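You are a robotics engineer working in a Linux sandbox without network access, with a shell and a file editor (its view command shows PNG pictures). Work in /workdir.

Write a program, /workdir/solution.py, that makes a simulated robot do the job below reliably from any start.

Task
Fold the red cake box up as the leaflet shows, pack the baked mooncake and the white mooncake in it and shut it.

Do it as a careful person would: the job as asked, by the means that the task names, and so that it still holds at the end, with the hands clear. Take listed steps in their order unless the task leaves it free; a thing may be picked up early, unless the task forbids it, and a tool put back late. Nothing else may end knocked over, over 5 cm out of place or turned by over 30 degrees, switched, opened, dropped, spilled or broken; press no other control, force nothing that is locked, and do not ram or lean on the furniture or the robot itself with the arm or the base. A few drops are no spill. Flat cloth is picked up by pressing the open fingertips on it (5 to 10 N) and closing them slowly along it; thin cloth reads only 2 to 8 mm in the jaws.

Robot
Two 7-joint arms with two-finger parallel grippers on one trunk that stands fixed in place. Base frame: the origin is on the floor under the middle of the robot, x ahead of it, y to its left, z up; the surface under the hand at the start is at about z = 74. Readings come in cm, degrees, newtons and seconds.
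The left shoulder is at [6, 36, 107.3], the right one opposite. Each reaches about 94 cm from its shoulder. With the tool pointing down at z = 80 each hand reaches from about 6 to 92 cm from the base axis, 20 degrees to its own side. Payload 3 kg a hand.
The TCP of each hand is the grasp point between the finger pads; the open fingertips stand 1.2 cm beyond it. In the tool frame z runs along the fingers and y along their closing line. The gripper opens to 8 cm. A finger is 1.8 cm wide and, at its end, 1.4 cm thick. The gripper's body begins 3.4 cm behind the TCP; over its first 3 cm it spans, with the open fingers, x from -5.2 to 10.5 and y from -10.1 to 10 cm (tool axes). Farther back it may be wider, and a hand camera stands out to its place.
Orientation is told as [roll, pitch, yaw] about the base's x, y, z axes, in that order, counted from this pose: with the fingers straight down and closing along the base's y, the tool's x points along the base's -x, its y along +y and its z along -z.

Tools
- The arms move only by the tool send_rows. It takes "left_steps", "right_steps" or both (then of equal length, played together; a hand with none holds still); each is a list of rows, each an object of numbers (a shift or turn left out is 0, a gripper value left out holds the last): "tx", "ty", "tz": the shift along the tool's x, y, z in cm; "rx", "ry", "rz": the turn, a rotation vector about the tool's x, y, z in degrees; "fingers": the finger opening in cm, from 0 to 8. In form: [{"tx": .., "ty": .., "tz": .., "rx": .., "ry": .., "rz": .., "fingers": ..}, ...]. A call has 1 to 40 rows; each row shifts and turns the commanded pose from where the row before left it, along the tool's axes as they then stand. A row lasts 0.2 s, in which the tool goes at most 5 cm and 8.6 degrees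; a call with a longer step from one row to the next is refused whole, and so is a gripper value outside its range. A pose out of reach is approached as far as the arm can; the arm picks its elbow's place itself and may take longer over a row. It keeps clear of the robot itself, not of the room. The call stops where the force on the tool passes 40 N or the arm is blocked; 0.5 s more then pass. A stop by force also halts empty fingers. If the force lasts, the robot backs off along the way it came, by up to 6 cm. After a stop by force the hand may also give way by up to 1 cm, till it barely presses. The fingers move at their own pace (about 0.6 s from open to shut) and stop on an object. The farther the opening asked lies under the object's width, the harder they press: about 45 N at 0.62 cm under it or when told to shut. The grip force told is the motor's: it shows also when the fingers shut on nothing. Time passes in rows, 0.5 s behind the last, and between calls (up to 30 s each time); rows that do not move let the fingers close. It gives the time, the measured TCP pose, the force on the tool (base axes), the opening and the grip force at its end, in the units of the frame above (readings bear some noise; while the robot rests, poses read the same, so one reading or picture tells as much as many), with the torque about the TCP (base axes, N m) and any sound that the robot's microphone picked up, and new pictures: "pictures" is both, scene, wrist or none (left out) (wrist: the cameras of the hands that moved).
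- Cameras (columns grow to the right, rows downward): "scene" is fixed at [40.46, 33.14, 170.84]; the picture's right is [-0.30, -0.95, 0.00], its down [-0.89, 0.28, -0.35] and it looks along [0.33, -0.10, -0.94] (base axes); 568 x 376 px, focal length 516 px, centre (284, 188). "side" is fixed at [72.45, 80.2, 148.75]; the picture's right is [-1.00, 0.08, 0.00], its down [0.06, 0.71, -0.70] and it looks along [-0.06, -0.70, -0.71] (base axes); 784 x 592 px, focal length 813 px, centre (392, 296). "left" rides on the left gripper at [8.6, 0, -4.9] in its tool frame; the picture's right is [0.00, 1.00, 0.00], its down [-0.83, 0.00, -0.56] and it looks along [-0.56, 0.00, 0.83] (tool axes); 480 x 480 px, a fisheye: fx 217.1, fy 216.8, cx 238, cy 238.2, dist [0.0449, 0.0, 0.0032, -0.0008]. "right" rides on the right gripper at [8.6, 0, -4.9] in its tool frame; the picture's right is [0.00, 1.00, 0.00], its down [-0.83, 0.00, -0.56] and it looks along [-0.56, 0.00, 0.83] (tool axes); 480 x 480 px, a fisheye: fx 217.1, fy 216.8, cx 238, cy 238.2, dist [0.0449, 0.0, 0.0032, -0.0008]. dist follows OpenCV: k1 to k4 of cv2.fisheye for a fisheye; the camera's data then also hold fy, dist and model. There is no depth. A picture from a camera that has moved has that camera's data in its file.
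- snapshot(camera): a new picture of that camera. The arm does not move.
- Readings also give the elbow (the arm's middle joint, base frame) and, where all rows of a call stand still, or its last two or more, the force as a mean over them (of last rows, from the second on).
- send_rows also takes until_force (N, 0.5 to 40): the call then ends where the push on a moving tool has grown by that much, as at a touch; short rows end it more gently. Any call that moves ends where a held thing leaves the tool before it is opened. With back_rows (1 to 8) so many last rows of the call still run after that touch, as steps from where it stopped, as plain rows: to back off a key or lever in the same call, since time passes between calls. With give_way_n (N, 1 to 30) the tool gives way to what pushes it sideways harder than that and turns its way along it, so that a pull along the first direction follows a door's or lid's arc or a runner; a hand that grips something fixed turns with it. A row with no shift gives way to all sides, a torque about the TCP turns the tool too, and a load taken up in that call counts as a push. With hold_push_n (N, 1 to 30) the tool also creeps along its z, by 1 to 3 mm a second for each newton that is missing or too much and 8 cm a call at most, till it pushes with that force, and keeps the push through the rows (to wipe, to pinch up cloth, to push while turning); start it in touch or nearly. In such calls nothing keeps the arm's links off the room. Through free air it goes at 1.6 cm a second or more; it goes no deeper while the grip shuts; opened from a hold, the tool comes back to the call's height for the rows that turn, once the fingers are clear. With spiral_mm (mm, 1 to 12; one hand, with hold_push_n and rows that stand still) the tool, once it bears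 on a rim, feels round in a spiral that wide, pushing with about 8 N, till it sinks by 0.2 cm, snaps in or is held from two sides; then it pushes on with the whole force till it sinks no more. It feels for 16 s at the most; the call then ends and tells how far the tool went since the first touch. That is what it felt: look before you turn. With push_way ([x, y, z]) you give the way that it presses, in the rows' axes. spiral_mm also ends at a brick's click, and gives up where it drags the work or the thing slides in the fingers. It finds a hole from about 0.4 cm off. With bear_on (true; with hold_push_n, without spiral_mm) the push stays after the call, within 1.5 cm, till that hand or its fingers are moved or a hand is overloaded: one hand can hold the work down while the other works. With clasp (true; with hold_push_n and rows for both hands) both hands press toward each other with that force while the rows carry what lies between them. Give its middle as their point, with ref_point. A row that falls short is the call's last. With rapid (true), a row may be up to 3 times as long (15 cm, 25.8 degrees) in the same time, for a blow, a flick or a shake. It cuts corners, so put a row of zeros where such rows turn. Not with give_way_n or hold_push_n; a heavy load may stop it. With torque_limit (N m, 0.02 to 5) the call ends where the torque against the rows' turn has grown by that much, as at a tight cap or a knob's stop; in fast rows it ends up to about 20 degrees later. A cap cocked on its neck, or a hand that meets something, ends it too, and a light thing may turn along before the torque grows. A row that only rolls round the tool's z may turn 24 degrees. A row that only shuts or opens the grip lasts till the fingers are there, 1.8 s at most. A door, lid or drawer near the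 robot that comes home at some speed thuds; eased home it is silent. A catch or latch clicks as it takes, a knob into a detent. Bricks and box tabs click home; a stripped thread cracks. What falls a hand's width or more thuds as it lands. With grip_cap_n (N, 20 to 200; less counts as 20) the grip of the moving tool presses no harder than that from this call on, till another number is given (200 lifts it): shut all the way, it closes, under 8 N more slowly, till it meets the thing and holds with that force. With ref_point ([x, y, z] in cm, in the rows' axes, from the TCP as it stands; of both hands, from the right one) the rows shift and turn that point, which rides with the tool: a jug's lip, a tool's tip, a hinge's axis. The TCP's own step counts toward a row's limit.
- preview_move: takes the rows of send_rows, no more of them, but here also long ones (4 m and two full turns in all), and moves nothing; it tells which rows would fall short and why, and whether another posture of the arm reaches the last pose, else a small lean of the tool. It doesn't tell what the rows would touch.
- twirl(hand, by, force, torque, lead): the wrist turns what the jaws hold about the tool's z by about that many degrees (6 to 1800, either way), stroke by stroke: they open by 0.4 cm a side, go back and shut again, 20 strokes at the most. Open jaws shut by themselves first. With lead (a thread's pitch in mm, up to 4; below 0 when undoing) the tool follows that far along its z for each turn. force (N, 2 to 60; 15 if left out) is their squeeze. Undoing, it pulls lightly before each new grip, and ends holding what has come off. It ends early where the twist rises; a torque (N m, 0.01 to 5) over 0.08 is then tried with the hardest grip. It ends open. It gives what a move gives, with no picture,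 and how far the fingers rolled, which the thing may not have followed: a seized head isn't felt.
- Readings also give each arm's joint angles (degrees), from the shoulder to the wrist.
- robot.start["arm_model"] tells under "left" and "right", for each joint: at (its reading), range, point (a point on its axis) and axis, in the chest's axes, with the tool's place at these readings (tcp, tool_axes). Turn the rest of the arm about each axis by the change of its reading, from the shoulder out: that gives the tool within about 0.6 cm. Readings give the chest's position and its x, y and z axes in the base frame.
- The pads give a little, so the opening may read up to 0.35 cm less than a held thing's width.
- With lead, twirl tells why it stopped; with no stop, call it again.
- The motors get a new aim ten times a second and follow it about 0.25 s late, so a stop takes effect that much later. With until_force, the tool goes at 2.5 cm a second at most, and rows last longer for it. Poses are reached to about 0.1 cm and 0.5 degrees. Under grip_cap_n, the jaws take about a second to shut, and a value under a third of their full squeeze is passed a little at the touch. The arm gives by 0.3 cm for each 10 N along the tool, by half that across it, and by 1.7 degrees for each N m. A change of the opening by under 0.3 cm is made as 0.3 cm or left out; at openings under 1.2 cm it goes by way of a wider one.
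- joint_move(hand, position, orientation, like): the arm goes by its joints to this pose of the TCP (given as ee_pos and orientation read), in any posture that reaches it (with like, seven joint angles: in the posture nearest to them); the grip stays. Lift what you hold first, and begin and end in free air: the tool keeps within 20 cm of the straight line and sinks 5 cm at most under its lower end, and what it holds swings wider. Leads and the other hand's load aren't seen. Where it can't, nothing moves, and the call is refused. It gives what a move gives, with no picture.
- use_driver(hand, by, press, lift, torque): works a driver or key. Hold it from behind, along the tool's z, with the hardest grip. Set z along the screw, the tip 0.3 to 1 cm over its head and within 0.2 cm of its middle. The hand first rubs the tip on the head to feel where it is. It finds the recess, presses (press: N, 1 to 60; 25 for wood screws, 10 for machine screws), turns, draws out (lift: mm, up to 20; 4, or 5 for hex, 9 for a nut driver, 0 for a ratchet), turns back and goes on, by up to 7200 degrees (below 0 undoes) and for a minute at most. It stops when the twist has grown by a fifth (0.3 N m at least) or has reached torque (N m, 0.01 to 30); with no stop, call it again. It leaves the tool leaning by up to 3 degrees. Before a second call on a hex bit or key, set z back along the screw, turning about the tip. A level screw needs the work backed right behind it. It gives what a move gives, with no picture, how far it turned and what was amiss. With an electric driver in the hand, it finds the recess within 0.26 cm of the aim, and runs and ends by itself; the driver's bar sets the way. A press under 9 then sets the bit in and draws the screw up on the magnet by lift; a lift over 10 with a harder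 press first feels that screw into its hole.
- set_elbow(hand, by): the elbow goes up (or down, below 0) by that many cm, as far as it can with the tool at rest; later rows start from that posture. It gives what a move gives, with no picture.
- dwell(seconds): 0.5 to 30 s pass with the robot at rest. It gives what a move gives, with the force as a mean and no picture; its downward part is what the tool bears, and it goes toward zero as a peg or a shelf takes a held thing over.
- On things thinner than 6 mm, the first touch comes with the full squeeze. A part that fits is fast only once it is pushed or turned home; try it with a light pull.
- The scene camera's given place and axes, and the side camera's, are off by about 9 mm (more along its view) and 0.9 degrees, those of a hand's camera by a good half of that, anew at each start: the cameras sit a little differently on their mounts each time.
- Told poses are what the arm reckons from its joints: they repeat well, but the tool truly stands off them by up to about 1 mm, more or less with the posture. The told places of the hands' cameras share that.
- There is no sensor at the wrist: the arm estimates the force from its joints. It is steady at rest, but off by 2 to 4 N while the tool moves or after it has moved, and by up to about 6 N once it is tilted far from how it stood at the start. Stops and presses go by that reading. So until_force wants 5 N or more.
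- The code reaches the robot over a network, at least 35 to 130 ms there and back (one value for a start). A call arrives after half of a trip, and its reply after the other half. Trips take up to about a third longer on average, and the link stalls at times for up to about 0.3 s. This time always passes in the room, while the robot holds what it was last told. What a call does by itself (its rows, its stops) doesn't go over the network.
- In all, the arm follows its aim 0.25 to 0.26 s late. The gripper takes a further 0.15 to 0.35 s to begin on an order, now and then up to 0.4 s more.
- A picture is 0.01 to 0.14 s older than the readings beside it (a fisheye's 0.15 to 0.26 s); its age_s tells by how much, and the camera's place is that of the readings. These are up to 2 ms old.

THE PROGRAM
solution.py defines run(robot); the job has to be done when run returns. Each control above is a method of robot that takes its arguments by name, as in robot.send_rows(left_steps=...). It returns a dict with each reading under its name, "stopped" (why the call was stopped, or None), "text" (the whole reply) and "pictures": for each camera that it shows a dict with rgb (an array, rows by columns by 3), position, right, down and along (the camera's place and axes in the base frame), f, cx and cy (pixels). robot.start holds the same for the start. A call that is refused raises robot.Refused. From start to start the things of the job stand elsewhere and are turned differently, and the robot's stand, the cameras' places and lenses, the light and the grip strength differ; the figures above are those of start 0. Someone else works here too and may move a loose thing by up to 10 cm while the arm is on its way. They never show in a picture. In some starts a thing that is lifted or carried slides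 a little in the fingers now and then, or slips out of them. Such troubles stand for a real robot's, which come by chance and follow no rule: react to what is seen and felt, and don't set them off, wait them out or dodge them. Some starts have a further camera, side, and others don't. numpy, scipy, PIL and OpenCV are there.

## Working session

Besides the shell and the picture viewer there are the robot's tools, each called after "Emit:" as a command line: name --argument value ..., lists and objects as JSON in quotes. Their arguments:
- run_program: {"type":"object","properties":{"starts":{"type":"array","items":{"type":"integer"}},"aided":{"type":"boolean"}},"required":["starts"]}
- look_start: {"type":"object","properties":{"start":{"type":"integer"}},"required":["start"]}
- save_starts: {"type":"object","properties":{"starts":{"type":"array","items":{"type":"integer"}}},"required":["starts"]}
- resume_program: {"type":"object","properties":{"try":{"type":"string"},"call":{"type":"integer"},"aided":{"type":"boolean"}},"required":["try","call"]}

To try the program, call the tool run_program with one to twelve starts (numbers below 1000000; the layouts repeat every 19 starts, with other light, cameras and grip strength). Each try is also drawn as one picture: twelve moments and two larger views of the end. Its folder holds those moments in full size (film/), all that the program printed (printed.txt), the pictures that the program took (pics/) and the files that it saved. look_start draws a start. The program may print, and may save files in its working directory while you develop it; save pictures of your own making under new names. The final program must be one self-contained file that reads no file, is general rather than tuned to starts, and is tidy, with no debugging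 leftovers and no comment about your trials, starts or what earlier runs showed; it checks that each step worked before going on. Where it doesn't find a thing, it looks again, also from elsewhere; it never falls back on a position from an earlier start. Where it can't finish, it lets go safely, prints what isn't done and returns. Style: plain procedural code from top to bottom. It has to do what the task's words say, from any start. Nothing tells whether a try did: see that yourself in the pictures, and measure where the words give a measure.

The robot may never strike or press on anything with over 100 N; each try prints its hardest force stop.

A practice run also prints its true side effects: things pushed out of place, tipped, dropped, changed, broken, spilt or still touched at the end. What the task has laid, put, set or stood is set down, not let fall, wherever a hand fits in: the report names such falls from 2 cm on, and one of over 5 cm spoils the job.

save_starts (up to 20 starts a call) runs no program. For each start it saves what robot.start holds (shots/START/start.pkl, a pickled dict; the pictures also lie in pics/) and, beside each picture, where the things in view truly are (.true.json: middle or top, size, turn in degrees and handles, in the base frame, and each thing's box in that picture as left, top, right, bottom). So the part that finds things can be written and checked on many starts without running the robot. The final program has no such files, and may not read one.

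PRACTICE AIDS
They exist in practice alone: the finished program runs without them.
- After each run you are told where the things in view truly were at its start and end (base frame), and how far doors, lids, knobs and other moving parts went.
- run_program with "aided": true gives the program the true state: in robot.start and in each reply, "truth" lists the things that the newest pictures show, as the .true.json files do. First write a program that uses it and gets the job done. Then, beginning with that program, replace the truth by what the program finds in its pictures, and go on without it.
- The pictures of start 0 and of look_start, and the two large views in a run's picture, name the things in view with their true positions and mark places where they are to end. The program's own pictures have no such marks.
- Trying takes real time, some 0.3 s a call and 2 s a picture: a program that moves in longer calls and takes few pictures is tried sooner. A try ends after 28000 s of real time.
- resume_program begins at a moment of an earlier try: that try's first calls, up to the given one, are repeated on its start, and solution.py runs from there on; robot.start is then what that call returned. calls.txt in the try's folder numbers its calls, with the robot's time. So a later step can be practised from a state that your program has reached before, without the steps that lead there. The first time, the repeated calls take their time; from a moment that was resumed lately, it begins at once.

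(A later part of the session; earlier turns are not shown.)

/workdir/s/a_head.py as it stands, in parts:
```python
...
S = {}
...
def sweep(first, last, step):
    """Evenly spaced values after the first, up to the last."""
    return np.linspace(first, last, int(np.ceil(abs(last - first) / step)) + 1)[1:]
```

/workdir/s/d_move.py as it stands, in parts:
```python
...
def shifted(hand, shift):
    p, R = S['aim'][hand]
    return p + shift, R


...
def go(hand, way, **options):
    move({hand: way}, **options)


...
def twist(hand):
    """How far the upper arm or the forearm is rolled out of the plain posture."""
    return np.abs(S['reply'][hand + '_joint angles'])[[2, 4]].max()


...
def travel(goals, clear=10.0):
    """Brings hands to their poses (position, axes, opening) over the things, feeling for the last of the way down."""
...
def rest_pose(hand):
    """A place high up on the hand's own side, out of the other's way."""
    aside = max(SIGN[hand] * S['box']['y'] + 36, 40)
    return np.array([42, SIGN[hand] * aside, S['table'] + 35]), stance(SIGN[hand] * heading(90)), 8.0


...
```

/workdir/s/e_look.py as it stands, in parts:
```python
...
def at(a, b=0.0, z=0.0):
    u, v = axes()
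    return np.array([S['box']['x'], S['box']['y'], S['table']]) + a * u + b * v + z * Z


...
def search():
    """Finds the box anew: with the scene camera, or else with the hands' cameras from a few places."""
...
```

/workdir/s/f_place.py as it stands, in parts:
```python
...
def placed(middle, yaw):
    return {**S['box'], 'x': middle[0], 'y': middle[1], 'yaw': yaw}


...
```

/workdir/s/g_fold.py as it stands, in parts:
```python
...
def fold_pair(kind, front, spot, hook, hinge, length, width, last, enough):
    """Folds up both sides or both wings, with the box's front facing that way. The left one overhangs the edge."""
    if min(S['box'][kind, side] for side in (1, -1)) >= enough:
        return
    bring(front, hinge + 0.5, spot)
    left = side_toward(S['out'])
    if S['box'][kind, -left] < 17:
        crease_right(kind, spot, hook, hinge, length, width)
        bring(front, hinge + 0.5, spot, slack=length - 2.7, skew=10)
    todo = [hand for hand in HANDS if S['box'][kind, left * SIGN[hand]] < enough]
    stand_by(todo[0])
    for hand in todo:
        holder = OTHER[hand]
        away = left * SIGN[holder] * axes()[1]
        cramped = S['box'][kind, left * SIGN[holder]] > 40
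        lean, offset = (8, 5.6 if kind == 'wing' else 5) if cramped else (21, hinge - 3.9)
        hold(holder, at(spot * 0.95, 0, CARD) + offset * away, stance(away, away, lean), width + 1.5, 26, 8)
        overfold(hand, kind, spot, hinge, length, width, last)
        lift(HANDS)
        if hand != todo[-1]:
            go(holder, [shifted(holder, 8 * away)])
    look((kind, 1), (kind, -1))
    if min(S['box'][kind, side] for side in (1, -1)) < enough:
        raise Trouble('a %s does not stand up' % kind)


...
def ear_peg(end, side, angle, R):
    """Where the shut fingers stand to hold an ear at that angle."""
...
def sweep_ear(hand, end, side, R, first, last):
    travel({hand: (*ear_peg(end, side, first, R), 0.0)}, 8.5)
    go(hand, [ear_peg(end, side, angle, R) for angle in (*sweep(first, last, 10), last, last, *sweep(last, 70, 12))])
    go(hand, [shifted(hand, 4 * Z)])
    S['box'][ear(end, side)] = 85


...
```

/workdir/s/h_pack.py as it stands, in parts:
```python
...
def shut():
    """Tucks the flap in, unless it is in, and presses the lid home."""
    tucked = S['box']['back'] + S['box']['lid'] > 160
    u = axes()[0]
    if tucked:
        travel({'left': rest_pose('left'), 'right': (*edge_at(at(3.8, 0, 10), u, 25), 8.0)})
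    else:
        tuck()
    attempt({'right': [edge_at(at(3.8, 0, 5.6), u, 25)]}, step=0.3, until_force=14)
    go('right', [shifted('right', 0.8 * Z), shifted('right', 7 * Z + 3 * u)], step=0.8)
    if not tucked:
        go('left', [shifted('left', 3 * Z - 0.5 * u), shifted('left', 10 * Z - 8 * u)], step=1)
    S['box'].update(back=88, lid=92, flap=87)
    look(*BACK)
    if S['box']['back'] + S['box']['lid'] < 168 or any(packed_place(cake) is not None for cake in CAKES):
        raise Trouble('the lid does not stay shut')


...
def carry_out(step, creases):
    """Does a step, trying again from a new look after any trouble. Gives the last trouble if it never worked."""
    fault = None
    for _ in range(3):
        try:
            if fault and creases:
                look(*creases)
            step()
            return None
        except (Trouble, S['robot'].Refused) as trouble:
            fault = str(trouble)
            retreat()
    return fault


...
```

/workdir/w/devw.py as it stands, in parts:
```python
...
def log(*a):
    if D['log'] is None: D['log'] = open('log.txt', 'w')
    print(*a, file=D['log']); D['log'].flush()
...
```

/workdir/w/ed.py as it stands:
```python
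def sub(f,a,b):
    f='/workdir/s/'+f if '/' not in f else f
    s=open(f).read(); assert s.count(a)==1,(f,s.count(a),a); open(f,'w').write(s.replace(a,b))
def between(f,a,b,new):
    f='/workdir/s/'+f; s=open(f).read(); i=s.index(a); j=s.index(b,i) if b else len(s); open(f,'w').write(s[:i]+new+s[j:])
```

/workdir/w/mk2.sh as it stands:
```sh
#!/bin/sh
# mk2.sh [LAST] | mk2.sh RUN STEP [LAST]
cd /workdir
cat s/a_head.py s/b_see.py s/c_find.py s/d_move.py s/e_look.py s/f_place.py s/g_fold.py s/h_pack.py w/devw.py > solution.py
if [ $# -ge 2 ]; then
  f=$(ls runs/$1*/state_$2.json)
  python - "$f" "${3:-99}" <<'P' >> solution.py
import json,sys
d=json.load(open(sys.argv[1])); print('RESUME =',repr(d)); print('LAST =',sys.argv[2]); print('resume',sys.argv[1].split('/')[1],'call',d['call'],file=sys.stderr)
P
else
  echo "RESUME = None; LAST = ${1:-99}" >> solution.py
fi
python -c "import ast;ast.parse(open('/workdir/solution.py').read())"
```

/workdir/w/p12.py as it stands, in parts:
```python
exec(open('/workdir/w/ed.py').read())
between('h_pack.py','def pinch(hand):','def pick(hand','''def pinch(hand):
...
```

Emit:
run_program --starts '[9,1,11,16,0]' --aided true

```text
start 9: the program ran to its end; ended at 323 s after 148 calls; force stops 0; side effects: none; picture: runs/055_start9/film.png
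truly, at the start (base frame, cm): red cake box middle [60.4, 0.0, 74.1], turned 105.0 degrees; baked mooncake middle [86.7, -4.7, 76.1], turned 81.0 degrees; red cake box inside top [60.2, -0.1, 74.3], turned 105.0 degrees; white mooncake middle [82.3, -12.6, 76.1], turned 81.0 degrees; cake box leaflet middle [61.2, -39.7, 87.3], turned -174.0 degrees; red cake box left back ear middle [54.6, -13.0, 74.1], turned to 0.0 degrees (shut 90.0, open 0.0); red cake box left lid wing middle [45.7, -14.3, 74.1], turned to 0.0 degrees (shut 90.0, open 0.0); red cake box left side middle [63.3, -10.7, 74.1], turned to 0.0 degrees (shut 90.0, open 0.0); red cake box right side middle [57.5, 10.7, 74.1], turned to 0.0 degrees (shut 90.0, open 0.0); red cake box right front ear middle [66.5, 13.0, 74.1], turned to -0.0 degrees (shut 90.0, open 0.0); red cake box right back ear middle [48.8, 8.3, 74.1], turned to 0.0 degrees (shut 90.0, open 0.0); red cake box left front ear middle [72.2, -8.3, 74.1], turned to -0.0 degrees (shut 90.0, open 0.0); red cake box back wall middle [51.6, -2.4, 74.1], turned to -0.0 degrees (shut 90.0, open 0.0); red cake box lid middle [43.4, -4.6, 74.1], turned to -0.0 degrees (shut 90.0, open 0.0); red cake box front wall middle [69.2, 2.3, 74.1], turned to -0.0 degrees (shut 90.0, open 0.0); red cake box wall top middle [71.8, 3.0, 74.1], turned to -0.0 degrees (shut 90.0, open 0.0)
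truly, at the end (base frame, cm): red cake box middle [60.4, 0.0, 74.1], turned 105.0 degrees; baked mooncake middle [86.7, -4.7, 76.1], turned 81.0 degrees; red cake box inside top [60.2, -0.1, 74.3], turned 105.0 degrees; white mooncake middle [82.4, -12.7, 76.1], turned 82.0 degrees; cake board middle [84.5, -8.7, 74.4], turned 151.0 degrees; red cake box left front ear middle [72.2, -8.3, 74.1], turned to -0.0 degrees (shut 90.0, open 0.0); red cake box inner wall middle [74.4, 3.7, 74.1], turned to 0.0 degrees (shut 90.0, open 0.0); red cake box wall top middle [71.8, 3.0, 74.1], turned to -0.0 degrees (shut 90.0, open 0.0); red cake box left side middle [63.3, -10.7, 74.1], turned to 0.0 degrees (shut 90.0, open 0.0); red cake box front wall middle [69.2, 2.3, 74.1], turned to -0.0 degrees (shut 90.0, open 0.0); red cake box left back ear middle [54.6, -13.0, 74.1], turned to 0.0 degrees (shut 90.0, open 0.0); red cake box right front ear middle [66.5, 13.0, 74.1], turned to -0.0 degrees (shut 90.0, open 0.0); cake box leaflet middle [61.2, -39.7, 87.3], turned -174.0 degrees; red cake box back wall middle [51.6, -2.4, 74.1], turned to -0.0 degrees (shut 90.0, open 0.0); red cake box right side middle [57.5, 10.7, 74.1], turned to 0.0 degrees (shut 90.0, open 0.0); red cake box left lid wing middle [45.7, -14.3, 74.1], turned to 0.0 degrees (shut 90.0, open 0.0)
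truly, parts that move: red cake box left back ear turns from 90 (shut) to 0 (open) degrees: 0 at the start, 0 to 0 on the way, 0 at the end; red cake box left lid wing turns from 90 (shut) to 0 (open) degrees: 0 at the start, 0 to 0 on the way, 0 at the end; red cake box left side turns from 90 (shut) to 0 (open) degrees: 0 at the start, 0 to 0 on the way, 0 at the end; red cake box right side turns from 90 (shut) to 0 (open) degrees: 0 at the start, 0 to 0 on the way, 0 at the end; red cake box right front ear turns from 90 (shut) to 0 (open) degrees: -0 at the start, -0 to -0 on the way, -0 at the end; red cake box right back ear turns from 90 (shut) to 0 (open) degrees: 0 at the start, 0 to 0 on the way, 0 at the end; red cake box left front ear turns from 90 (shut) to 0 (open) degrees: -0 at the start, -0 to -0 on the way, -0 at the end; red cake box back wall turns from 90 (shut) to 0 (open) degrees: -0 at the start, -0 to -0 on the way, -0 at the end

start 1: the program ran to its end; ended at 366 s after 168 calls; force stops 0; side effects: none; picture: runs/055_start1/film.png
truly, at the start (base frame, cm): red cake box middle [54.7, -5.1, 74.1], turned 52.0 degrees; baked mooncake middle [89.3, -16.1, 76.1], turned -21.0 degrees; red cake box inside top [54.6, -5.0, 74.3], turned 52.0 degrees; white mooncake middle [82.5, -10.1, 76.1], turned -21.0 degrees; red cake box left front ear middle [55.3, -19.5, 74.1], turned to -0.0 degrees (shut 90.0, open 0.0); cake box leaflet middle [70.7, -37.2, 87.3], turned 175.0 degrees; red cake box left side middle [47.9, -13.8, 74.1], turned to -0.0 degrees (shut 90.0, open 0.0); red cake box right back ear middle [54.4, 9.2, 74.1], turned to 0.0 degrees (shut 90.0, open 0.0); red cake box right lid wing middle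 [46.7, 13.8, 74.1], turned to 0.0 degrees (shut 90.0, open 0.0); red cake box right side middle [61.5, 3.6, 74.1], turned to 0.0 degrees (shut 90.0, open 0.0); red cake box left back ear middle [40.8, -8.3, 74.1], turned to 0.0 degrees (shut 90.0, open 0.0); red cake box front wall middle [61.9, -10.7, 74.1], turned to -0.0 degrees (shut 90.0, open 0.0); red cake box wall top middle [64.1, -12.4, 74.1], turned to -0.0 degrees (shut 90.0, open 0.0); red cake box inner wall middle [66.2, -14.0, 74.1], turned to -0.0 degrees (shut 90.0, open 0.0); red cake box back wall middle [47.6, 0.5, 74.1], turned to -0.0 degrees (shut 90.0, open 0.0); red cake box right front ear middle [68.8, -2.0, 74.1], turned to -0.0 degrees (shut 90.0, open 0.0)
truly, at the end (base frame, cm): red cake box middle [54.7, -5.1, 74.1], turned 52.0 degrees; baked mooncake middle [89.3, -16.0, 76.1], turned -22.0 degrees; red cake box inside top [54.6, -5.0, 74.3], turned 52.0 degrees; white mooncake middle [82.5, -10.0, 76.1], turned -22.0 degrees; cake board middle [85.9, -13.1, 74.4], turned 49.0 degrees; red cake box right front ear middle [68.8, -2.0, 74.1], turned to -0.0 degrees (shut 90.0, open 0.0); red cake box inner wall middle [66.2, -14.0, 74.1], turned to -0.0 degrees (shut 90.0, open 0.0); red cake box wall top middle [64.1, -12.4, 74.1], turned to -0.0 degrees (shut 90.0, open 0.0); red cake box front wall middle [61.9, -10.7, 74.1], turned to -0.0 degrees (shut 90.0, open 0.0); red cake box right side middle [61.5, 3.6, 74.1], turned to 0.0 degrees (shut 90.0, open 0.0); cake box leaflet middle [70.7, -37.2, 87.3], turned 175.0 degrees; red cake box left front ear middle [55.3, -19.5, 74.1], turned to -0.0 degrees (shut 90.0, open 0.0); red cake box right back ear middle [54.4, 9.2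, 74.1], turned to 0.0 degrees (shut 90.0, open 0.0); red cake box left side middle [47.9, -13.8, 74.1], turned to -0.0 degrees (shut 90.0, open 0.0); red cake box back wall middle [47.6, 0.5, 74.1], turned to -0.0 degrees (shut 90.0, open 0.0); red cake box left back ear middle [40.8, -8.3, 74.1], turned to 0.0 degrees (shut 90.0, open 0.0)
truly, parts that move: red cake box left front ear turns from 90 (shut) to 0 (open) degrees: -0 at the start, -0 to -0 on the way, -0 at the end; red cake box left side turns from 90 (shut) to 0 (open) degrees: -0 at the start, -0 to -0 on the way, -0 at the end; red cake box right back ear turns from 90 (shut) to 0 (open) degrees: 0 at the start, 0 to 0 on the way, 0 at the end; red cake box right lid wing turns from 90 (shut) to 0 (open) degrees: 0 at the start, 0 to 0 on the way, 0 at the end; red cake box right side turns from 90 (shut) to 0 (open) degrees: 0 at the start, 0 to 0 on the way, 0 at the end; red cake box left back ear turns from 90 (shut) to 0 (open) degrees: 0 at the start, 0 to 0 on the way, 0 at the end; red cake box front wall turns from 90 (shut) to 0 (open) degrees: -0 at the start, -0 to -0 on the way, -0 at the end; red cake box wall top turns from 90 (shut) to 0 (open) degrees: -0 at the start, -0 to -0 on the way, -0 at the end

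start 11: the program ran to its end; ended at 387 s after 172 calls; force stops 0; side effects: none; picture: runs/055_start11/film.png
truly, at the start (base frame, cm): red cake box middle [55.9, -6.9, 74.1], turned 107.0 degrees; baked mooncake middle [82.2, 5.3, 76.1], turned 122.0 degrees; red cake box inside top [55.8, -6.9, 74.3], turned 107.0 degrees; white mooncake middle [84.1, -3.5, 76.1], turned 122.0 degrees; red cake box left back ear middle [50.6, -20.1, 74.1], turned to 0.0 degrees (shut 90.0, open 0.0); red cake box left lid wing middle [41.8, -21.8, 74.1], turned to 0.0 degrees (shut 90.0, open 0.0); cake box leaflet middle [67.4, -36.9, 87.3], turned -167.0 degrees; red cake box left side middle [59.2, -17.4, 74.1], turned to 0.0 degrees (shut 90.0, open 0.0); red cake box back wall middle [47.3, -9.6, 74.1], turned to -0.0 degrees (shut 90.0, open 0.0); red cake box lid middle [39.1, -12.1, 74.1], turned to -0.0 degrees (shut 90.0, open 0.0); red cake box right side middle [52.6, 3.7, 74.1], turned to 0.0 degrees (shut 90.0, open 0.0); red cake box right front ear middle [61.4, 6.5, 74.1], turned to -0.0 degrees (shut 90.0, open 0.0); red cake box lid flap middle [31.4, -14.6, 74.1], turned to 0.0 degrees (shut 90.0, open 0.0); red cake box right back ear middle [44.0, 1.0, 74.1], turned to 0.0 degrees (shut 90.0, open 0.0); red cake box left front ear middle [68.1, -14.6, 74.1], turned to -0.0 degrees (shut 90.0, open 0.0); red cake box right lid wing middle [35.8, -2.7, 74.1], turned to 0.0 degrees (shut 90.0, open 0.0)
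truly, at the end (base frame, cm): red cake box middle [55.9, -6.9, 74.1], turned 107.0 degrees; baked mooncake middle [82.2, 5.2, 76.1], turned 121.0 degrees; red cake box inside top [55.8, -6.9, 74.3], turned 107.0 degrees; white mooncake middle [84.1, -3.5, 76.1], turned 124.0 degrees; cake board middle [83.1, 0.9, 74.4], turned -168.0 degrees; red cake box inner wall middle [69.8, -2.5, 74.1], turned to -0.0 degrees (shut 90.0, open 0.0); red cake box wall top middle [67.2, -3.3, 74.1], turned to -0.0 degrees (shut 90.0, open 0.0); red cake box left front ear middle [68.1, -14.6, 74.1], turned to -0.0 degrees (shut 90.0, open 0.0); red cake box front wall middle [64.6, -4.1, 74.1], turned to -0.0 degrees (shut 90.0, open 0.0); red cake box right front ear middle [61.4, 6.5, 74.1], turned to -0.0 degrees (shut 90.0, open 0.0); red cake box left side middle [59.2, -17.4, 74.1], turned to 0.0 degrees (shut 90.0, open 0.0); red cake box right side middle [52.6, 3.7, 74.1], turned to 0.0 degrees (shut 90.0, open 0.0); cake box leaflet middle [67.4, -36.9, 87.3], turned -167.0 degrees; red cake box left back ear middle [50.6, -20.1, 74.1], turned to 0.0 degrees (shut 90.0, open 0.0); red cake box back wall middle [47.3, -9.6, 74.1], turned to -0.0 degrees (shut 90.0, open 0.0); red cake box right back ear middle [44.0, 1.0, 74.1], turned to 0.0 degrees (shut 90.0, open 0.0)
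truly, parts that move: red cake box left back ear turns from 90 (shut) to 0 (open) degrees: 0 at the start, 0 to 0 on the way, 0 at the end; red cake box left lid wing turns from 90 (shut) to 0 (open) degrees: 0 at the start, 0 to 0 on the way, 0 at the end; red cake box left side turns from 90 (shut) to 0 (open) degrees: 0 at the start, 0 to 0 on the way, 0 at the end; red cake box back wall turns from 90 (shut) to 0 (open) degrees: -0 at the start, -0 to -0 on the way, -0 at the end; red cake box lid turns from 90 (shut) to 0 (open) degrees: -0 at the start, -0 to -0 on the way, -0 at the end; red cake box right side turns from 90 (shut) to 0 (open) degrees: 0 at the start, 0 to 0 on the way, 0 at the end; red cake box right front ear turns from 90 (shut) to 0 (open) degrees: -0 at the start, -0 to -0 on the way, -0 at the end; red cake box lid flap turns from 90 (shut) to 0 (open) degrees: 0 at the start, 0 to 0 on the way, 0 at the end

start 16: the program ran to its end; ended at 397 s after 175 calls; force stops 0; side effects: none; picture: runs/055_start16/film.png
truly, at the start (base frame, cm): red cake box middle [48.0, 9.9, 74.1], turned -62.0 degrees; baked mooncake middle [85.1, 31.7, 76.1], turned -70.0 degrees; red cake box inside top [48.1, 10.0, 74.3], turned -62.0 degrees; white mooncake middle [85.2, 40.7, 76.1], turned -70.0 degrees; red cake box left back ear middle [50.8, 23.9, 74.1], turned to 0.0 degrees (shut 90.0, open 0.0); red cake box right front ear middle [44.9, -4.2, 74.1], turned to -0.0 degrees (shut 90.0, open 0.0); red cake box right side middle [53.1, 0.1, 74.1], turned to 0.0 degrees (shut 90.0, open 0.0); red cake box left lid wing middle [59.2, 27.0, 74.1], turned to 0.0 degrees (shut 90.0, open 0.0); red cake box left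 side middle [42.8, 19.7, 74.1], turned to -0.0 degrees (shut 90.0, open 0.0); red cake box right back ear middle [61.1, 4.3, 74.1], turned to 0.0 degrees (shut 90.0, open 0.0); red cake box front wall middle [39.9, 5.7, 74.1], turned to -0.0 degrees (shut 90.0, open 0.0); red cake box wall top middle [37.5, 4.4, 74.1], turned to -0.0 degrees (shut 90.0, open 0.0); red cake box inner wall middle [35.1, 3.2, 74.1], turned to 0.0 degrees (shut 90.0, open 0.0); red cake box left front ear middle [34.7, 15.4, 74.1], turned to -0.0 degrees (shut 90.0, open 0.0); red cake box back wall middle [56.0, 14.1, 74.1], turned to -0.0 degrees (shut 90.0, open 0.0); cake box leaflet middle [80.9, -1.6, 87.3], turned -136.0 degrees
truly, at the end (base frame, cm): red cake box middle [48.0, 9.9, 74.1], turned -62.0 degrees; baked mooncake middle [85.2, 31.6, 76.1], turned -71.0 degrees; red cake box inside top [48.1, 10.0, 74.3], turned -62.0 degrees; white mooncake middle [85.2, 40.7, 76.1], turned -70.0 degrees; cake board middle [85.1, 36.2, 74.4], turned 0.0 degrees; red cake box lid flap middle [70.8, 21.8, 74.1], turned to 0.0 degrees (shut 90.0, open 0.0); red cake box left lid wing middle [59.2, 27.0, 74.1], turned to 0.0 degrees (shut 90.0, open 0.0); red cake box lid middle [63.6, 18.0, 74.1], turned to -0.0 degrees (shut 90.0, open 0.0); orange t-shirt middle [111.8, 57.9, 74.2], its own corners (two of the hem, then the upper outer ends) [[83.7, 62.5, 74.2], [107.2, 86.1, 74.2], [137.8, 67.6, 74.3], [102.1, 31.9, 74.3]], the middle of its top edge [126.1, 43.6, 74.2], 100% lying open; red cake box right lid wing middle [68.5, 9.3, 74.1], turned to 0.0 degrees (shut 90.0, open 0.0); red cake box left back ear middle [50.8, 23.9, 74.1], turned to 0.0 degrees (shut 90.0, open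 0.0); red cake box back wall middle [56.0, 14.1, 74.1], turned to -0.0 degrees (shut 90.0, open 0.0); cake box leaflet middle [80.9, -1.6, 87.3], turned -136.0 degrees
truly, parts that move: red cake box left back ear turns from 90 (shut) to 0 (open) degrees: 0 at the start, 0 to 0 on the way, 0 at the end; red cake box right front ear turns from 90 (shut) to 0 (open) degrees: -0 at the start, -0 to -0 on the way, -0 at the end; red cake box right side turns from 90 (shut) to 0 (open) degrees: 0 at the start, 0 to 0 on the way, 0 at the end; red cake box left lid wing turns from 90 (shut) to 0 (open) degrees: 0 at the start, 0 to 0 on the way, 0 at the end; red cake box left side turns from 90 (shut) to 0 (open) degrees: -0 at the start, -0 to -0 on the way, -0 at the end; red cake box right back ear turns from 90 (shut) to 0 (open) degrees: 0 at the start, 0 to 0 on the way, 0 at the end; red cake box front wall turns from 90 (shut) to 0 (open) degrees: -0 at the start, -0 to -0 on the way, -0 at the end; red cake box wall top turns from 90 (shut) to 0 (open) degrees: -0 at the start, -0 to -0 on the way, -0 at the end

start 0: the program ran to its end; ended at 396 s after 176 calls; force stops 0; side effects: none; picture: runs/055_start0/film.png
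truly, at the start (base frame, cm): red cake box middle [63.1, 10.4, 74.1], turned 142.0 degrees; baked mooncake middle [89.4, 37.1, 76.1], turned 36.0 degrees; red cake box inside top [63.0, 10.3, 74.3], turned 142.0 degrees; white mooncake middle [80.7, 34.6, 76.1], turned 36.0 degrees; red cake box lid middle [52.3, -3.5, 74.1], turned to -0.0 degrees (shut 90.0, open 0.0); red cake box lid flap middle [47.3, -9.9, 74.1], turned to 0.0 degrees (shut 90.0, open 0.0); red cake box right lid wing middle [44.2, 2.4, 74.1], turned to 0.0 degrees (shut 90.0, open 0.0); red cake box back wall middle [57.6, 3.2, 74.1], turned to -0.0 degrees (shut 90.0, open 0.0); red cake box left lid wing middle [60.0, -9.9, 74.1], turned to 0.0 degrees (shut 90.0, open 0.0); red cake box right back ear middle [48.9, 10.1, 74.1], turned to 0.0 degrees (shut 90.0, open 0.0); red cake box left back ear middle [66.3, -3.5, 74.1], turned to 0.0 degrees (shut 90.0, open 0.0); red cake box right side middle [54.4, 17.2, 74.1], turned to 0.0 degrees (shut 90.0, open 0.0); red cake box left side middle [71.9, 3.6, 74.1], turned to 0.0 degrees (shut 90.0, open 0.0); red cake box right front ear middle [60.1, 24.5, 74.1], turned to -0.0 degrees (shut 90.0, open 0.0); red cake box front wall middle [68.7, 17.6, 74.1], turned to -0.0 degrees (shut 90.0, open 0.0); red cake box wall top middle [70.4, 19.7, 74.1], turned to -0.0 degrees (shut 90.0, open 0.0)
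truly, at the end (base frame, cm): red cake box middle [63.1, 10.4, 74.1], turned 142.0 degrees; baked mooncake middle [89.4, 37.1, 76.1], turned 37.0 degrees; red cake box inside top [63.0, 10.3, 74.3], turned 142.0 degrees; white mooncake middle [80.8, 34.5, 76.1], turned 37.0 degrees; cake board middle [85.1, 35.8, 74.4], turned 106.0 degrees; red cake box inner wall middle [72.1, 21.8, 74.1], turned to -0.0 degrees (shut 90.0, open 0.0); red cake box wall top middle [70.4, 19.7, 74.1], turned to -0.0 degrees (shut 90.0, open 0.0); red cake box front wall middle [68.7, 17.6, 74.1], turned to -0.0 degrees (shut 90.0, open 0.0); red cake box right front ear middle [60.1, 24.5, 74.1], turned to -0.0 degrees (shut 90.0, open 0.0); red cake box left front ear middle [77.5, 10.9, 74.1], turned to -0.0 degrees (shut 90.0, open 0.0); red cake box right side middle [54.4, 17.2, 74.1], turned to 0.0 degrees (shut 90.0, open 0.0); red cake box left side middle [71.9, 3.6, 74.1], turned to 0.0 degrees (shut 90.0, open 0.0); cake box leaflet middle [88.8, -0.7, 87.3], turned -134.0 degrees; orange t-shirt middle [111.8, 57.9, 74.2], its own corners (two of the hem, then the upper outer ends) [[83.7, 62.5, 74.2], [107.2, 86.1, 74.2], [137.8, 67.6, 74.3], [102.1, 31.9, 74.3]], the middle of its top edge [126.1, 43.6, 74.2], 100% lying open; red cake box back wall middle [57.6, 3.2, 74.1], turned to -0.0 degrees (shut 90.0, open 0.0); red cake box right back ear middle [48.9, 10.1, 74.1], turned to 0.0 degrees (shut 90.0, open 0.0)
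truly, parts that move: red cake box lid turns from 90 (shut) to 0 (open) degrees: -0 at the start, -0 to -0 on the way, -0 at the end; red cake box lid flap turns from 90 (shut) to 0 (open) degrees: 0 at the start, 0 to 0 on the way, 0 at the end; red cake box right lid wing turns from 90 (shut) to 0 (open) degrees: 0 at the start, 0 to 0 on the way, 0 at the end; red cake box back wall turns from 90 (shut) to 0 (open) degrees: -0 at the start, -0 to -0 on the way, -0 at the end; red cake box left lid wing turns from 90 (shut) to 0 (open) degrees: 0 at the start, 0 to 0 on the way, 0 at the end; red cake box right back ear turns from 90 (shut) to 0 (open) degrees: 0 at the start, 0 to 0 on the way, 0 at the end; red cake box left back ear turns from 90 (shut) to 0 (open) degrees: 0 at the start, 0 to 0 on the way, 0 at the end; red cake box right side turns from 90 (shut) to 0 (open) degrees: 0 at the start, 0 to 0 on the way, 0 at the end
```

```bash
cd /workdir; for d in runs/055_start*; do echo "== $(basename $d)"; grep -E "^XX|TROUBLE" $d/log.txt | cut -c3-; done
```

```text
== 055_start0
 baked left 14 air 5.33 5.29/0.0 5.29/0.1 5.29/0.1
   5.42 5.40/0.1 5.40/0.0 5.40/0.1 5.40/0.0 5.40/0.1 5.40/0.1
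   5.39 5.40/0.1 5.40/0.1 5.40/0.0 5.40/0.0 5.40/0.1 5.40/0.0
   5.36 5.40/0.1 5.40/0.1 5.40/0.1 5.40/0.0 5.40/0.0 5.40/0.0
   5.33 5.33/1.1 5.33/0.8 5.36/0.5 5.36/0.7 5.36/0.3 5.36/0.1
   5.3 5.33/1.3 5.26/0.0 5.26/0.1 5.26/0.0 5.26/0.1 5.26/0.1
   5.27 5.26/0.0 5.26/0.1 5.26/0.0 5.26/0.0 5.26/0.0 5.26/0.1
 white left 0 air 5.33 5.36/0.1 5.36/0.1 5.36/0.1
   5.42 5.36/0.2 5.36/0.0 5.36/0.1 5.36/0.0 5.36/0.0 5.36/0.0
   5.39 5.36/0.1 5.36/0.1 5.36/0.0 5.36/0.0 5.36/0.3 5.36/0.1
   5.36 5.36/0.1 5.36/0.0 5.36/0.1 5.36/0.0 5.36/0.1 5.36/0.1
   5.33 5.36/0.0 5.36/0.1 5.36/0.1 5.36/0.2 5.36/0.0 5.36/0.0
   5.3 5.29/1.0 5.33/0.6 5.33/0.7 5.29/1.7 5.29/0.7 5.29/0.1
   5.27 5.29/0.1 5.29/0.1 5.29/0.0 5.29/0.1 5.29/0.0 5.29/0.1
== 055_start1
 baked right 22 air 5.33 5.30/0.0 5.30/0.0 5.30/0.0
   5.42 5.38/0.0 5.38/0.1 5.38/0.1 5.38/0.2 5.38/0.1 5.38/0.2
   5.39 5.38/0.0 5.38/0.1 5.38/0.1 5.38/0.0 5.38/0.1 5.38/0.0
   5.36 5.38/0.0 5.38/0.1 5.38/0.1 5.38/0.1 5.38/0.0 5.38/0.0
   5.33 5.34/1.1 5.34/0.5 5.34/1.0 5.34/0.3 5.34/1.0 5.34/0.1
   5.3 5.30/1.3 5.34/1.2 5.30/1.4 5.34/1.4 5.34/0.6 5.34/1.1
   5.27 5.30/1.8 4.99/15.1
 white right 6 air 5.33 5.30/0.0 5.30/0.1 5.30/0.0
   5.42 5.38/0.1 5.38/0.1 5.38/0.0 5.38/0.1 5.38/0.2 5.38/0.0
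   5.39 5.38/0.1 5.38/0.0 5.38/0.1 5.38/0.1 5.38/0.1 5.38/0.1
   5.36 5.38/0.0 5.38/0.1 5.38/0.2 5.38/0.1 5.38/0.1 5.38/0.0
   5.33 5.30/0.4 5.30/0.0 5.30/0.1 5.30/0.1 5.30/0.0 5.30/0.0
   5.3 5.30/0.1 5.30/0.0 5.30/0.0 5.30/0.0 5.30/0.1 5.30/0.0
   5.27 5.30/0.0 5.30/0.1 5.30/0.0 5.30/0.0 5.30/0.0 5.30/0.0
== 055_start11
 baked left 10 air 5.33 5.30/0.1 5.30/0.0 5.30/0.1
   5.42 5.40/0.1 5.40/0.1 5.40/0.0 5.40/0.0 5.40/0.1 5.40/0.0
   5.39 5.40/0.0 5.40/0.0 5.40/0.0 5.40/0.1 5.40/0.0 5.40/0.1
   5.36 5.40/0.0 5.40/0.0 5.40/0.1 5.40/0.1 5.40/0.1 5.40/0.0
   5.33 5.33/0.9 5.36/0.8 5.38/0.6 5.38/0.3 5.38/0.1 5.38/0.1
   5.3 5.32/1.1 5.20/3.7 5.33/0.1 5.20/3.5 5.33/0.4 5.20/2.9
   5.27 5.33/0.5 5.29/1.3 5.30/1.0 4.99/14.8
 white right 18 air 5.33 5.30/0.1 5.30/0.1 5.30/0.2
   5.42 5.40/0.1 5.40/0.0 5.40/0.0 5.40/0.0 5.40/0.0 5.40/0.2
   5.39 5.40/0.1 5.40/0.0 5.40/0.0 5.40/0.0 5.40/0.1 5.40/0.0
   5.36 5.40/0.1 5.40/0.0 5.40/0.0 5.40/0.0 5.40/0.0 5.40/0.1
   5.33 5.32/1.0 5.33/0.4 5.33/0.1 5.33/0.1 5.33/0.1 5.33/0.0
   5.3 5.33/0.1 5.33/0.1 5.33/0.1 5.33/0.0 5.33/0.1 5.33/0.0
   5.27 5.27/1.7 5.29/0.7 5.30/0.1 5.30/0.0 5.30/0.0 5.30/0.0
== 055_start16
 baked left 0 air 5.33 5.30/0.1 5.30/0.0 5.30/0.2
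   5.42 5.41/0.0 5.41/0.2 5.41/0.0 5.41/0.0 5.41/0.1 5.41/0.1
   5.39 5.41/0.1 5.41/0.0 5.41/0.1 5.41/0.0 5.41/0.1 5.41/0.0
   5.36 5.41/0.0 5.41/0.0 5.41/0.1 5.41/0.1 5.41/0.0 5.41/0.1
   5.33 5.33/1.1 5.36/0.5 5.36/0.3 5.36/0.1 5.36/0.0 5.36/0.1
   5.3 5.30/1.7 6.29/0.2 5.20/3.1 5.33/0.6 5.30/1.4 5.33/0.6
   5.27 5.28/1.4 5.20/3.1 5.20/3.7 5.15/17.4
 white left 0 air 5.33 5.30/0.1 5.30/0.0 5.30/0.1
   5.42 5.41/0.0 5.41/0.0 5.41/0.1 5.41/0.0 5.41/0.1 5.41/0.1
   5.39 5.41/0.1 5.41/0.1 5.41/0.1 5.41/0.0 5.41/0.1 5.41/0.0
   5.36 5.41/0.0 5.41/0.0 5.41/0.1 5.41/0.0 5.41/0.1 5.41/0.1
   5.33 5.30/0.1 5.30/0.1 5.30/0.1 5.30/0.0 5.30/0.2 5.30/0.0
   5.3 5.30/0.1 5.30/0.1 5.30/0.1 5.30/0.1 5.30/0.1 5.30/0.0
   5.27 5.30/0.1 5.30/0.0 5.30/0.1 5.30/0.1 5.30/0.0 5.30/0.0
== 055_start9
 baked right 26 air 5.33 5.30/0.0 5.30/0.0 5.30/0.1
   5.42 5.41/0.1 5.41/0.1 5.41/0.1 5.41/0.1 5.41/0.1 5.41/0.0
   5.39 5.41/0.1 5.41/0.1 5.41/0.0 5.41/0.0 5.41/0.1 5.41/0.1
   5.36 5.41/0.1 5.41/0.0 5.41/0.2 5.41/0.2 5.41/0.0 5.41/0.1
   5.33 5.34/1.5 5.38/0.1 5.34/0.7 5.34/0.3 5.38/0.5 5.38/0.2
   5.3 5.34/0.8 5.33/1.7 5.34/1.2 5.33/1.0 5.02/14.4
 white right 2 air 5.33 5.30/0.0 5.30/0.0 5.30/0.1
   5.42 5.41/0.2 5.41/0.0 5.41/0.1 5.41/0.0 5.41/0.2 5.41/0.2
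   5.39 5.41/0.1 5.41/0.1 5.41/0.1 5.41/0.1 5.41/0.0 5.41/0.1
   5.36 5.41/0.1 5.41/0.2 5.41/0.1 5.41/0.0 5.41/0.0 5.41/0.2
   5.33 5.34/0.8 5.25/3.1 5.38/0.1 5.25/3.3 5.38/0.2 5.33/1.2
   5.3 5.33/0.1 5.34/0.8 5.31/1.4 5.23/3.5 5.09/15.2
```

```bash
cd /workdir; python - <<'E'
exec(open('/workdir/w/ed.py').read())
sub('g_fold.py', """    go(hand, [ear_peg(end, side, angle, R) for angle in (*sweep(first, last, 10), last, last, *sweep(last, 70, 12))])
    go(hand, [shifted(hand, 4 * Z)])
""", """    go(hand, [ear_peg(end, side, angle, R) for angle in sweep(first, last, 10)])
    back = [ear_peg(end, side, angle, R) for angle in sweep(last, 70, 12)]
    go(hand, back + [(back[-1][0] + 4 * Z, R)])
""")
sub('h_pack.py', '''    """Tucks the flap in, unless it is in, and presses the lid home."""''', '''    """Tucks the flap in, unless it is in, presses the lid home and pushes the box away from the table's edge."""''')
sub('h_pack.py', """    go('right', [shifted('right', 0.8 * Z), shifted('right', 7 * Z + 3 * u)], step=0.8)
    if not tucked:
""", """    go('right', [shifted('right', 0.8 * Z), shifted('right', 7 * Z + 3 * u), shifted('right', 9 * Z + 8 * u)], step=0.8)
    if not tucked:
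        go('left', [shifted('left', 4.5 * u)], step=0.5)
        S['box'] = placed(at(4.5), S['box']['yaw'])
""")
sub('h_pack.py', "except (Trouble, S['robot'].Refused) as trouble:", "except (Trouble, ValueError, S['robot'].Refused) as trouble:")
E
sh w/mk2.sh; timeout 550 python w/mock.py 0 9 3 16 5 13 2>&1 | grep -E "^[0-9]+\.(1|4|9)" | cut -c1-220 | tail -40
```

```text
3.1 s33 [leaf 1.7 ll7 hold:169<drag] [joint 1.4 lj4 overlook:42<look] [j5 135.9 l come_in:22<crease_right]
3.4 s14 [arm 3.8 l6/bulge overfold:71<fold_pair] [table 0.8 rcam overfold:74<fold_pair] [joint 2.4 lj4 come_in:21<crease_right] [j5 129.5 l come_in:22<crease_right]
3.9 TROUBLE the lid does not stay shut
16.1 s33 [leaf 1.7 rcam come_in:21<overfold] [j5 129.8 l come_in:22<overfold]
16.4 s14 [arm 3.8 l6/bulge overfold:71<fold_pair] [table 0.8 rcam overfold:74<fold_pair] [joint 1.5 lj4 come_in:21<overfold] [j5 131.1 l come_in:22<crease_right]
16.9 TROUBLE the lid does not stay shut
5.4 s7 [arm 3.9 block/bulge crease_right:44<fold_pair] [table 0.8 rcam overfold:74<fold_pair]
5.9 TROUBLE the lid does not stay shut
13.4 s12 [arm 3.9 block/bulge crease_right:44<fold_pair] [table 0.8 rcam overfold:74<fold_pair]
13.9 TROUBLE the lid does not stay shut
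```

```bash
cd /workdir; for s in 0 12 10 4; do echo "-- $s"; awk '/STEP 4/{p=1} /STEP 5/{p=0} p' runs/054_start$s/log.txt | grep -E "overfold" | tail -6 | sed -E 's/<[a-z_<]+ / /' | cut -c1-170; done; grep -n "cam" w/mock.py | head
```

```text
-- 0
255 t605 overfold:880 |l -18.00 -5.03 1.59 F 4 -1 24 w4.00 g0.9 |r -19.06 7.87 3.15 F -2 2 2 w2.52 g0.0 rlw=127 
256 t610 overfold:882 |l -18.00 -5.03 1.59 F 4 -1 24 w4.00 g0.4 |r -19.00 6.77 2.40 F -0 4 4 w2.52 g0.1 rlw=152 
257 t611 overfold:885 |l -18.00 -5.03 1.59 F 4 -1 24 w4.00 g0.4 |r -19.00 6.77 2.40 F 0 4 4 w2.52 g0.1  
258 t612 overfold:885 |l -18.00 -5.03 1.59 F 4 -0 24 w4.00 g0.6 |r -19.00 6.77 2.40 F 0 4 4 w2.52 g0.1  
259 t612 overfold:885 |l -18.00 -5.03 1.59 F 4 -0 24 w4.00 g0.6 |r -19.00 6.77 2.40 F 0 4 4 w2.52 g0.1  
260 t617 overfold:886 |l -18.00 -5.03 1.59 F 4 -0 24 w4.00 g0.2 |r -18.98 11.24 4.16 F -1 -1 1 w2.52 g0.0 rlw=88 
-- 12
259 t611 overfold:880 |l -17.98 -4.96 1.55 F 7 -3 26 w4.03 g0.4 |r -18.98 8.06 3.14 F 2 2 2 w2.48 g0.0 |box 39.9 10.5 y-137 t1 rlw=127 
260 t616 overfold:882 |l -17.98 -4.96 1.55 F 7 -3 26 w4.03 g0.1 |r -19.11 6.59 2.29 F 1 5 4 w2.48 g0.0 rlw=161 
261 t617 overfold:885 |l -17.98 -4.96 1.55 F 7 -3 26 w4.03 g0.4 |r -19.11 6.58 2.29 F 1 5 4 w2.48 g0.1  
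262 t618 overfold:885 |l -17.98 -4.96 1.55 F 7 -3 26 w4.03 g0.2 |r -19.11 6.56 2.28 F 1 5 4 w2.48 g0.0  
263 t619 overfold:885 |l -17.98 -4.96 1.55 F 7 -3 26 w4.03 g0.1 |r -19.11 6.55 2.28 F 1 5 4 w2.48 g0.0  
264 t622 overfold:886 |l -17.98 -4.96 1.55 F 7 -3 27 w4.03 g0.0 |r -18.95 10.90 4.05 F 2 -2 -0 w2.48 g0.0 rlw=93 
-- 10
248 t602 overfold:880 |l -17.77 -4.82 1.58 F 2 -3 27 w4.03 g0.1 |r -18.65 8.27 3.14 F -0 3 0 w2.51 g0.1 rlw=125 
249 t607 overfold:882 |l -17.77 -4.82 1.58 F 2 -3 27 w4.03 g0.1 |r -18.70 6.76 2.21 F -0 4 2 w2.51 g0.0 rlw=163 
250 t608 overfold:885 |l -17.77 -4.82 1.58 F 2 -3 27 w4.03 g0.0 |r -18.70 6.74 2.20 F -0 3 2 w2.51 g0.1  
251 t609 overfold:885 |l -17.78 -4.83 1.58 F 2 -3 27 w4.03 g0.0 |r -18.69 6.72 2.19 F -0 3 1 w2.51 g0.1 rlw=164 
252 t610 overfold:885 |l -17.78 -4.83 1.58 F 2 -3 27 w4.03 g0.1 |r -18.69 6.71 2.18 F -0 3 1 w2.51 g0.1  
253 t613 overfold:886 |l -17.78 -4.83 1.58 F 2 -2 26 w4.03 g0.2 |r -18.57 11.10 4.06 F -1 -1 -2 w2.51 g0.0 rlw=94 
-- 4
264 t589 travel:512 |l -18.03 -4.85 1.58 F 10 -5 27 w3.98 g0.0 |r -18.88 14.43 1.68 F -1 1 0 w2.50 g0.0  
265 t590 come_in:833 |l -18.03 -4.85 1.58 F 10 -4 27 w3.98 g0.2 |r -18.94 12.96 1.68 F 0 0 1 w2.50 g0.1  
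266 t594 overfold:880 |l -18.05 -4.85 1.58 F 9 -4 27 w3.98 g0.0 |r -18.96 8.04 2.97 F 1 6 2 w2.52 g0.5 rlw=130 
267 t599 overfold:882 |l -17.95 -4.85 1.58 F 9 -4 27 w3.98 g0.0 |r -18.98 6.29 2.02 F 2 7 7 w2.52 g1.3 |box 34.4 -5.7 y178 t1 rlw=172 
268 t600 overfold:885 |l -17.95 -4.85 1.58 F 9 -4 27 w3.98 g0.1 |r -18.98 6.29 2.00 F 3 7 11 w2.52 g0.7  
269 t603 overfold:886 |l -17.96 -4.85 1.58 F 9 -4 27 w3.98 g0.0 |r -18.87 10.73 3.16 F 1 -0 -1 w2.50 g0.1 rlw=95 
```

```bash
cd /workdir; awk '/^--- (256|258)$/{p=1;print;next} /^--- /{p=0} p' runs/054_start0/texts.txt | grep -v -E "^(chest)|torque|grip" | cut -c1-250; grep -n "def gap\|def capsules\|def clear" -A14 w/mock.py | head -70
```

```text
--- 256
clock: 609.7
left_ee_pos: [50.01, 26.08, 75.59]
left_orientation: [0.1, -7.8, -47.9]
left_wrist_force: [-3.6, -2.5, 24.2]
left_joint angles: [63.1, 35.8, -40.5, 138.9, 80.9, 25.0, -96.2]
left_elbow: [21.49, 17.39, 129.2]
right_ee_pos: [58.65, 17.98, 76.4]
right_orientation: [-0.2, -28.0, 132.3]
right_wrist_force: [2.7, -2.8, 3.7]
right_joint angles: [1.6, 98.5, 81.9, 62.4, -66.5, 69.5, -74.9]
right_elbow: [36.82, -27.01, 101.51]
right joints allow a turn about the tool's z of: [0.0, -130.0]
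--- 258
clock: 611.6
left_ee_pos: [50.01, 26.08, 75.59]
left_orientation: [0.2, -7.8, -47.9]
left_wrist_force: [-3.6, -2.6, 24.1]
left_joint angles: [63.1, 35.8, -40.5, 138.9, 80.9, 25.0, -96.2]
left_elbow: [21.49, 17.39, 129.2]
right_ee_pos: [58.65, 17.98, 76.4]
right_orientation: [-0.2, -27.9, 132.3]
right_wrist_force: [2.5, -2.8, 3.6]
right_joint angles: [1.6, 98.5, 81.9, 62.4, -66.5, 69.5, -74.8]
right_elbow: [36.82, -27.01, 101.51]
right joints allow a turn about the tool's z of: [0.0, -130.0]
```

```bash
cd /workdir; python - <<'E'
import re,glob
for d in sorted(glob.glob('runs/05[34]_start*')):
    if int(d.split('start')[1]) not in (0,3,10,12,16): continue
    L=open(d+'/log.txt').read().split('#### STEP ')
    s=[x for x in L if x.startswith('4')][0]
    rows=[l for l in s.split('\n') if 'overfold' in l and 'rlw=' in l]
    best=max(rows,key=lambda l:int(re.search(r'rlw=(\d+)',l)[1])); n=best.split()[0]
    T=open(d+'/texts.txt').read().split('--- %s\n'%n)[1].split('---')[0]
    print(d[5:],re.search(r'rlw=(\d+)',best)[1],re.search(r'rlw=(\d+)',rows[-1])[1],*[[round(float(v)) for v in m.split(',')] for m in re.findall(r'joint angles: \[(.*)\]',T)])
E
sed -n 1,200p w/mock.py | grep -n "bulge" | cut -c1-260
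```

```text
053_start0 172 91 [32, 27, -11, 142, 65, 9, -86] [5, 98, 80, 60, -64, 70, -78]
053_start10 168 89 [42, 29, -21, 140, 68, 14, -90] [2, 98, 81, 62, -66, 69, -74]
053_start12 161 87 [42, 29, -20, 141, 69, 14, -91] [4, 98, 80, 60, -64, 69, -76]
053_start16 171 90 [19, 26, 0, 144, 50, 5, -76] [16, 75, 43, 62, -18, 56, -92]
053_start3 171 90 [32, 27, -11, 142, 61, 9, -85] [5, 92, 72, 62, -55, 64, -78]
054_start0 152 88 [63, 36, -40, 139, 81, 25, -96] [2, 98, 82, 62, -66, 70, -75]
054_start10 164 94 [44, 29, -23, 140, 70, 15, -91] [2, 99, 82, 62, -67, 70, -75]
054_start12 161 93 [41, 28, -20, 141, 69, 13, -91] [3, 98, 81, 61, -65, 69, -76]
054_start16 159 92 [50, 31, -28, 139, 73, 18, -93] [2, 98, 81, 62, -65, 69, -75]
054_start3 172 96 [14, 26, 4, 145, 39, 3, -66] [24, 71, 29, 61, 0, 56, -100]
```

```bash
cd /workdir; python - <<'E'
exec(open('/workdir/w/ed.py').read())
sub('g_fold.py', """            go(holder, [shifted(holder, 8 * away)])
""", """            go(holder, [shifted(holder, 8 * away)])
            if twist(hand) > 60:
                travel({hand: rest_pose(hand)}, 28)
""")
E
sh w/mk2.sh; timeout 550 python w/mock.py 0 5 3 16 2>&1 | grep -E "^[0-9]+\.(1|4|9)" | cut -c1-220 | tail -40
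```

```text
3.1 s33 [leaf 1.7 ll7 hold:169<drag] [joint 1.4 lj4 overlook:42<look] [j5 135.9 l come_in:22<crease_right]
3.4 s14 [arm 3.8 l6/bulge overfold:71<fold_pair] [table 0.8 rcam overfold:74<fold_pair] [joint 2.4 lj4 come_in:21<crease_right] [j5 129.5 l come_in:22<crease_right]
16.1 s33 [leaf 1.7 rcam come_in:21<overfold] [j5 129.8 l come_in:22<overfold]
16.4 s14 [arm 3.8 l6/bulge overfold:71<fold_pair] [table 0.8 rcam overfold:74<fold_pair] [joint 1.5 lj4 come_in:21<overfold] [j5 131.1 l come_in:22<crease_right]
```

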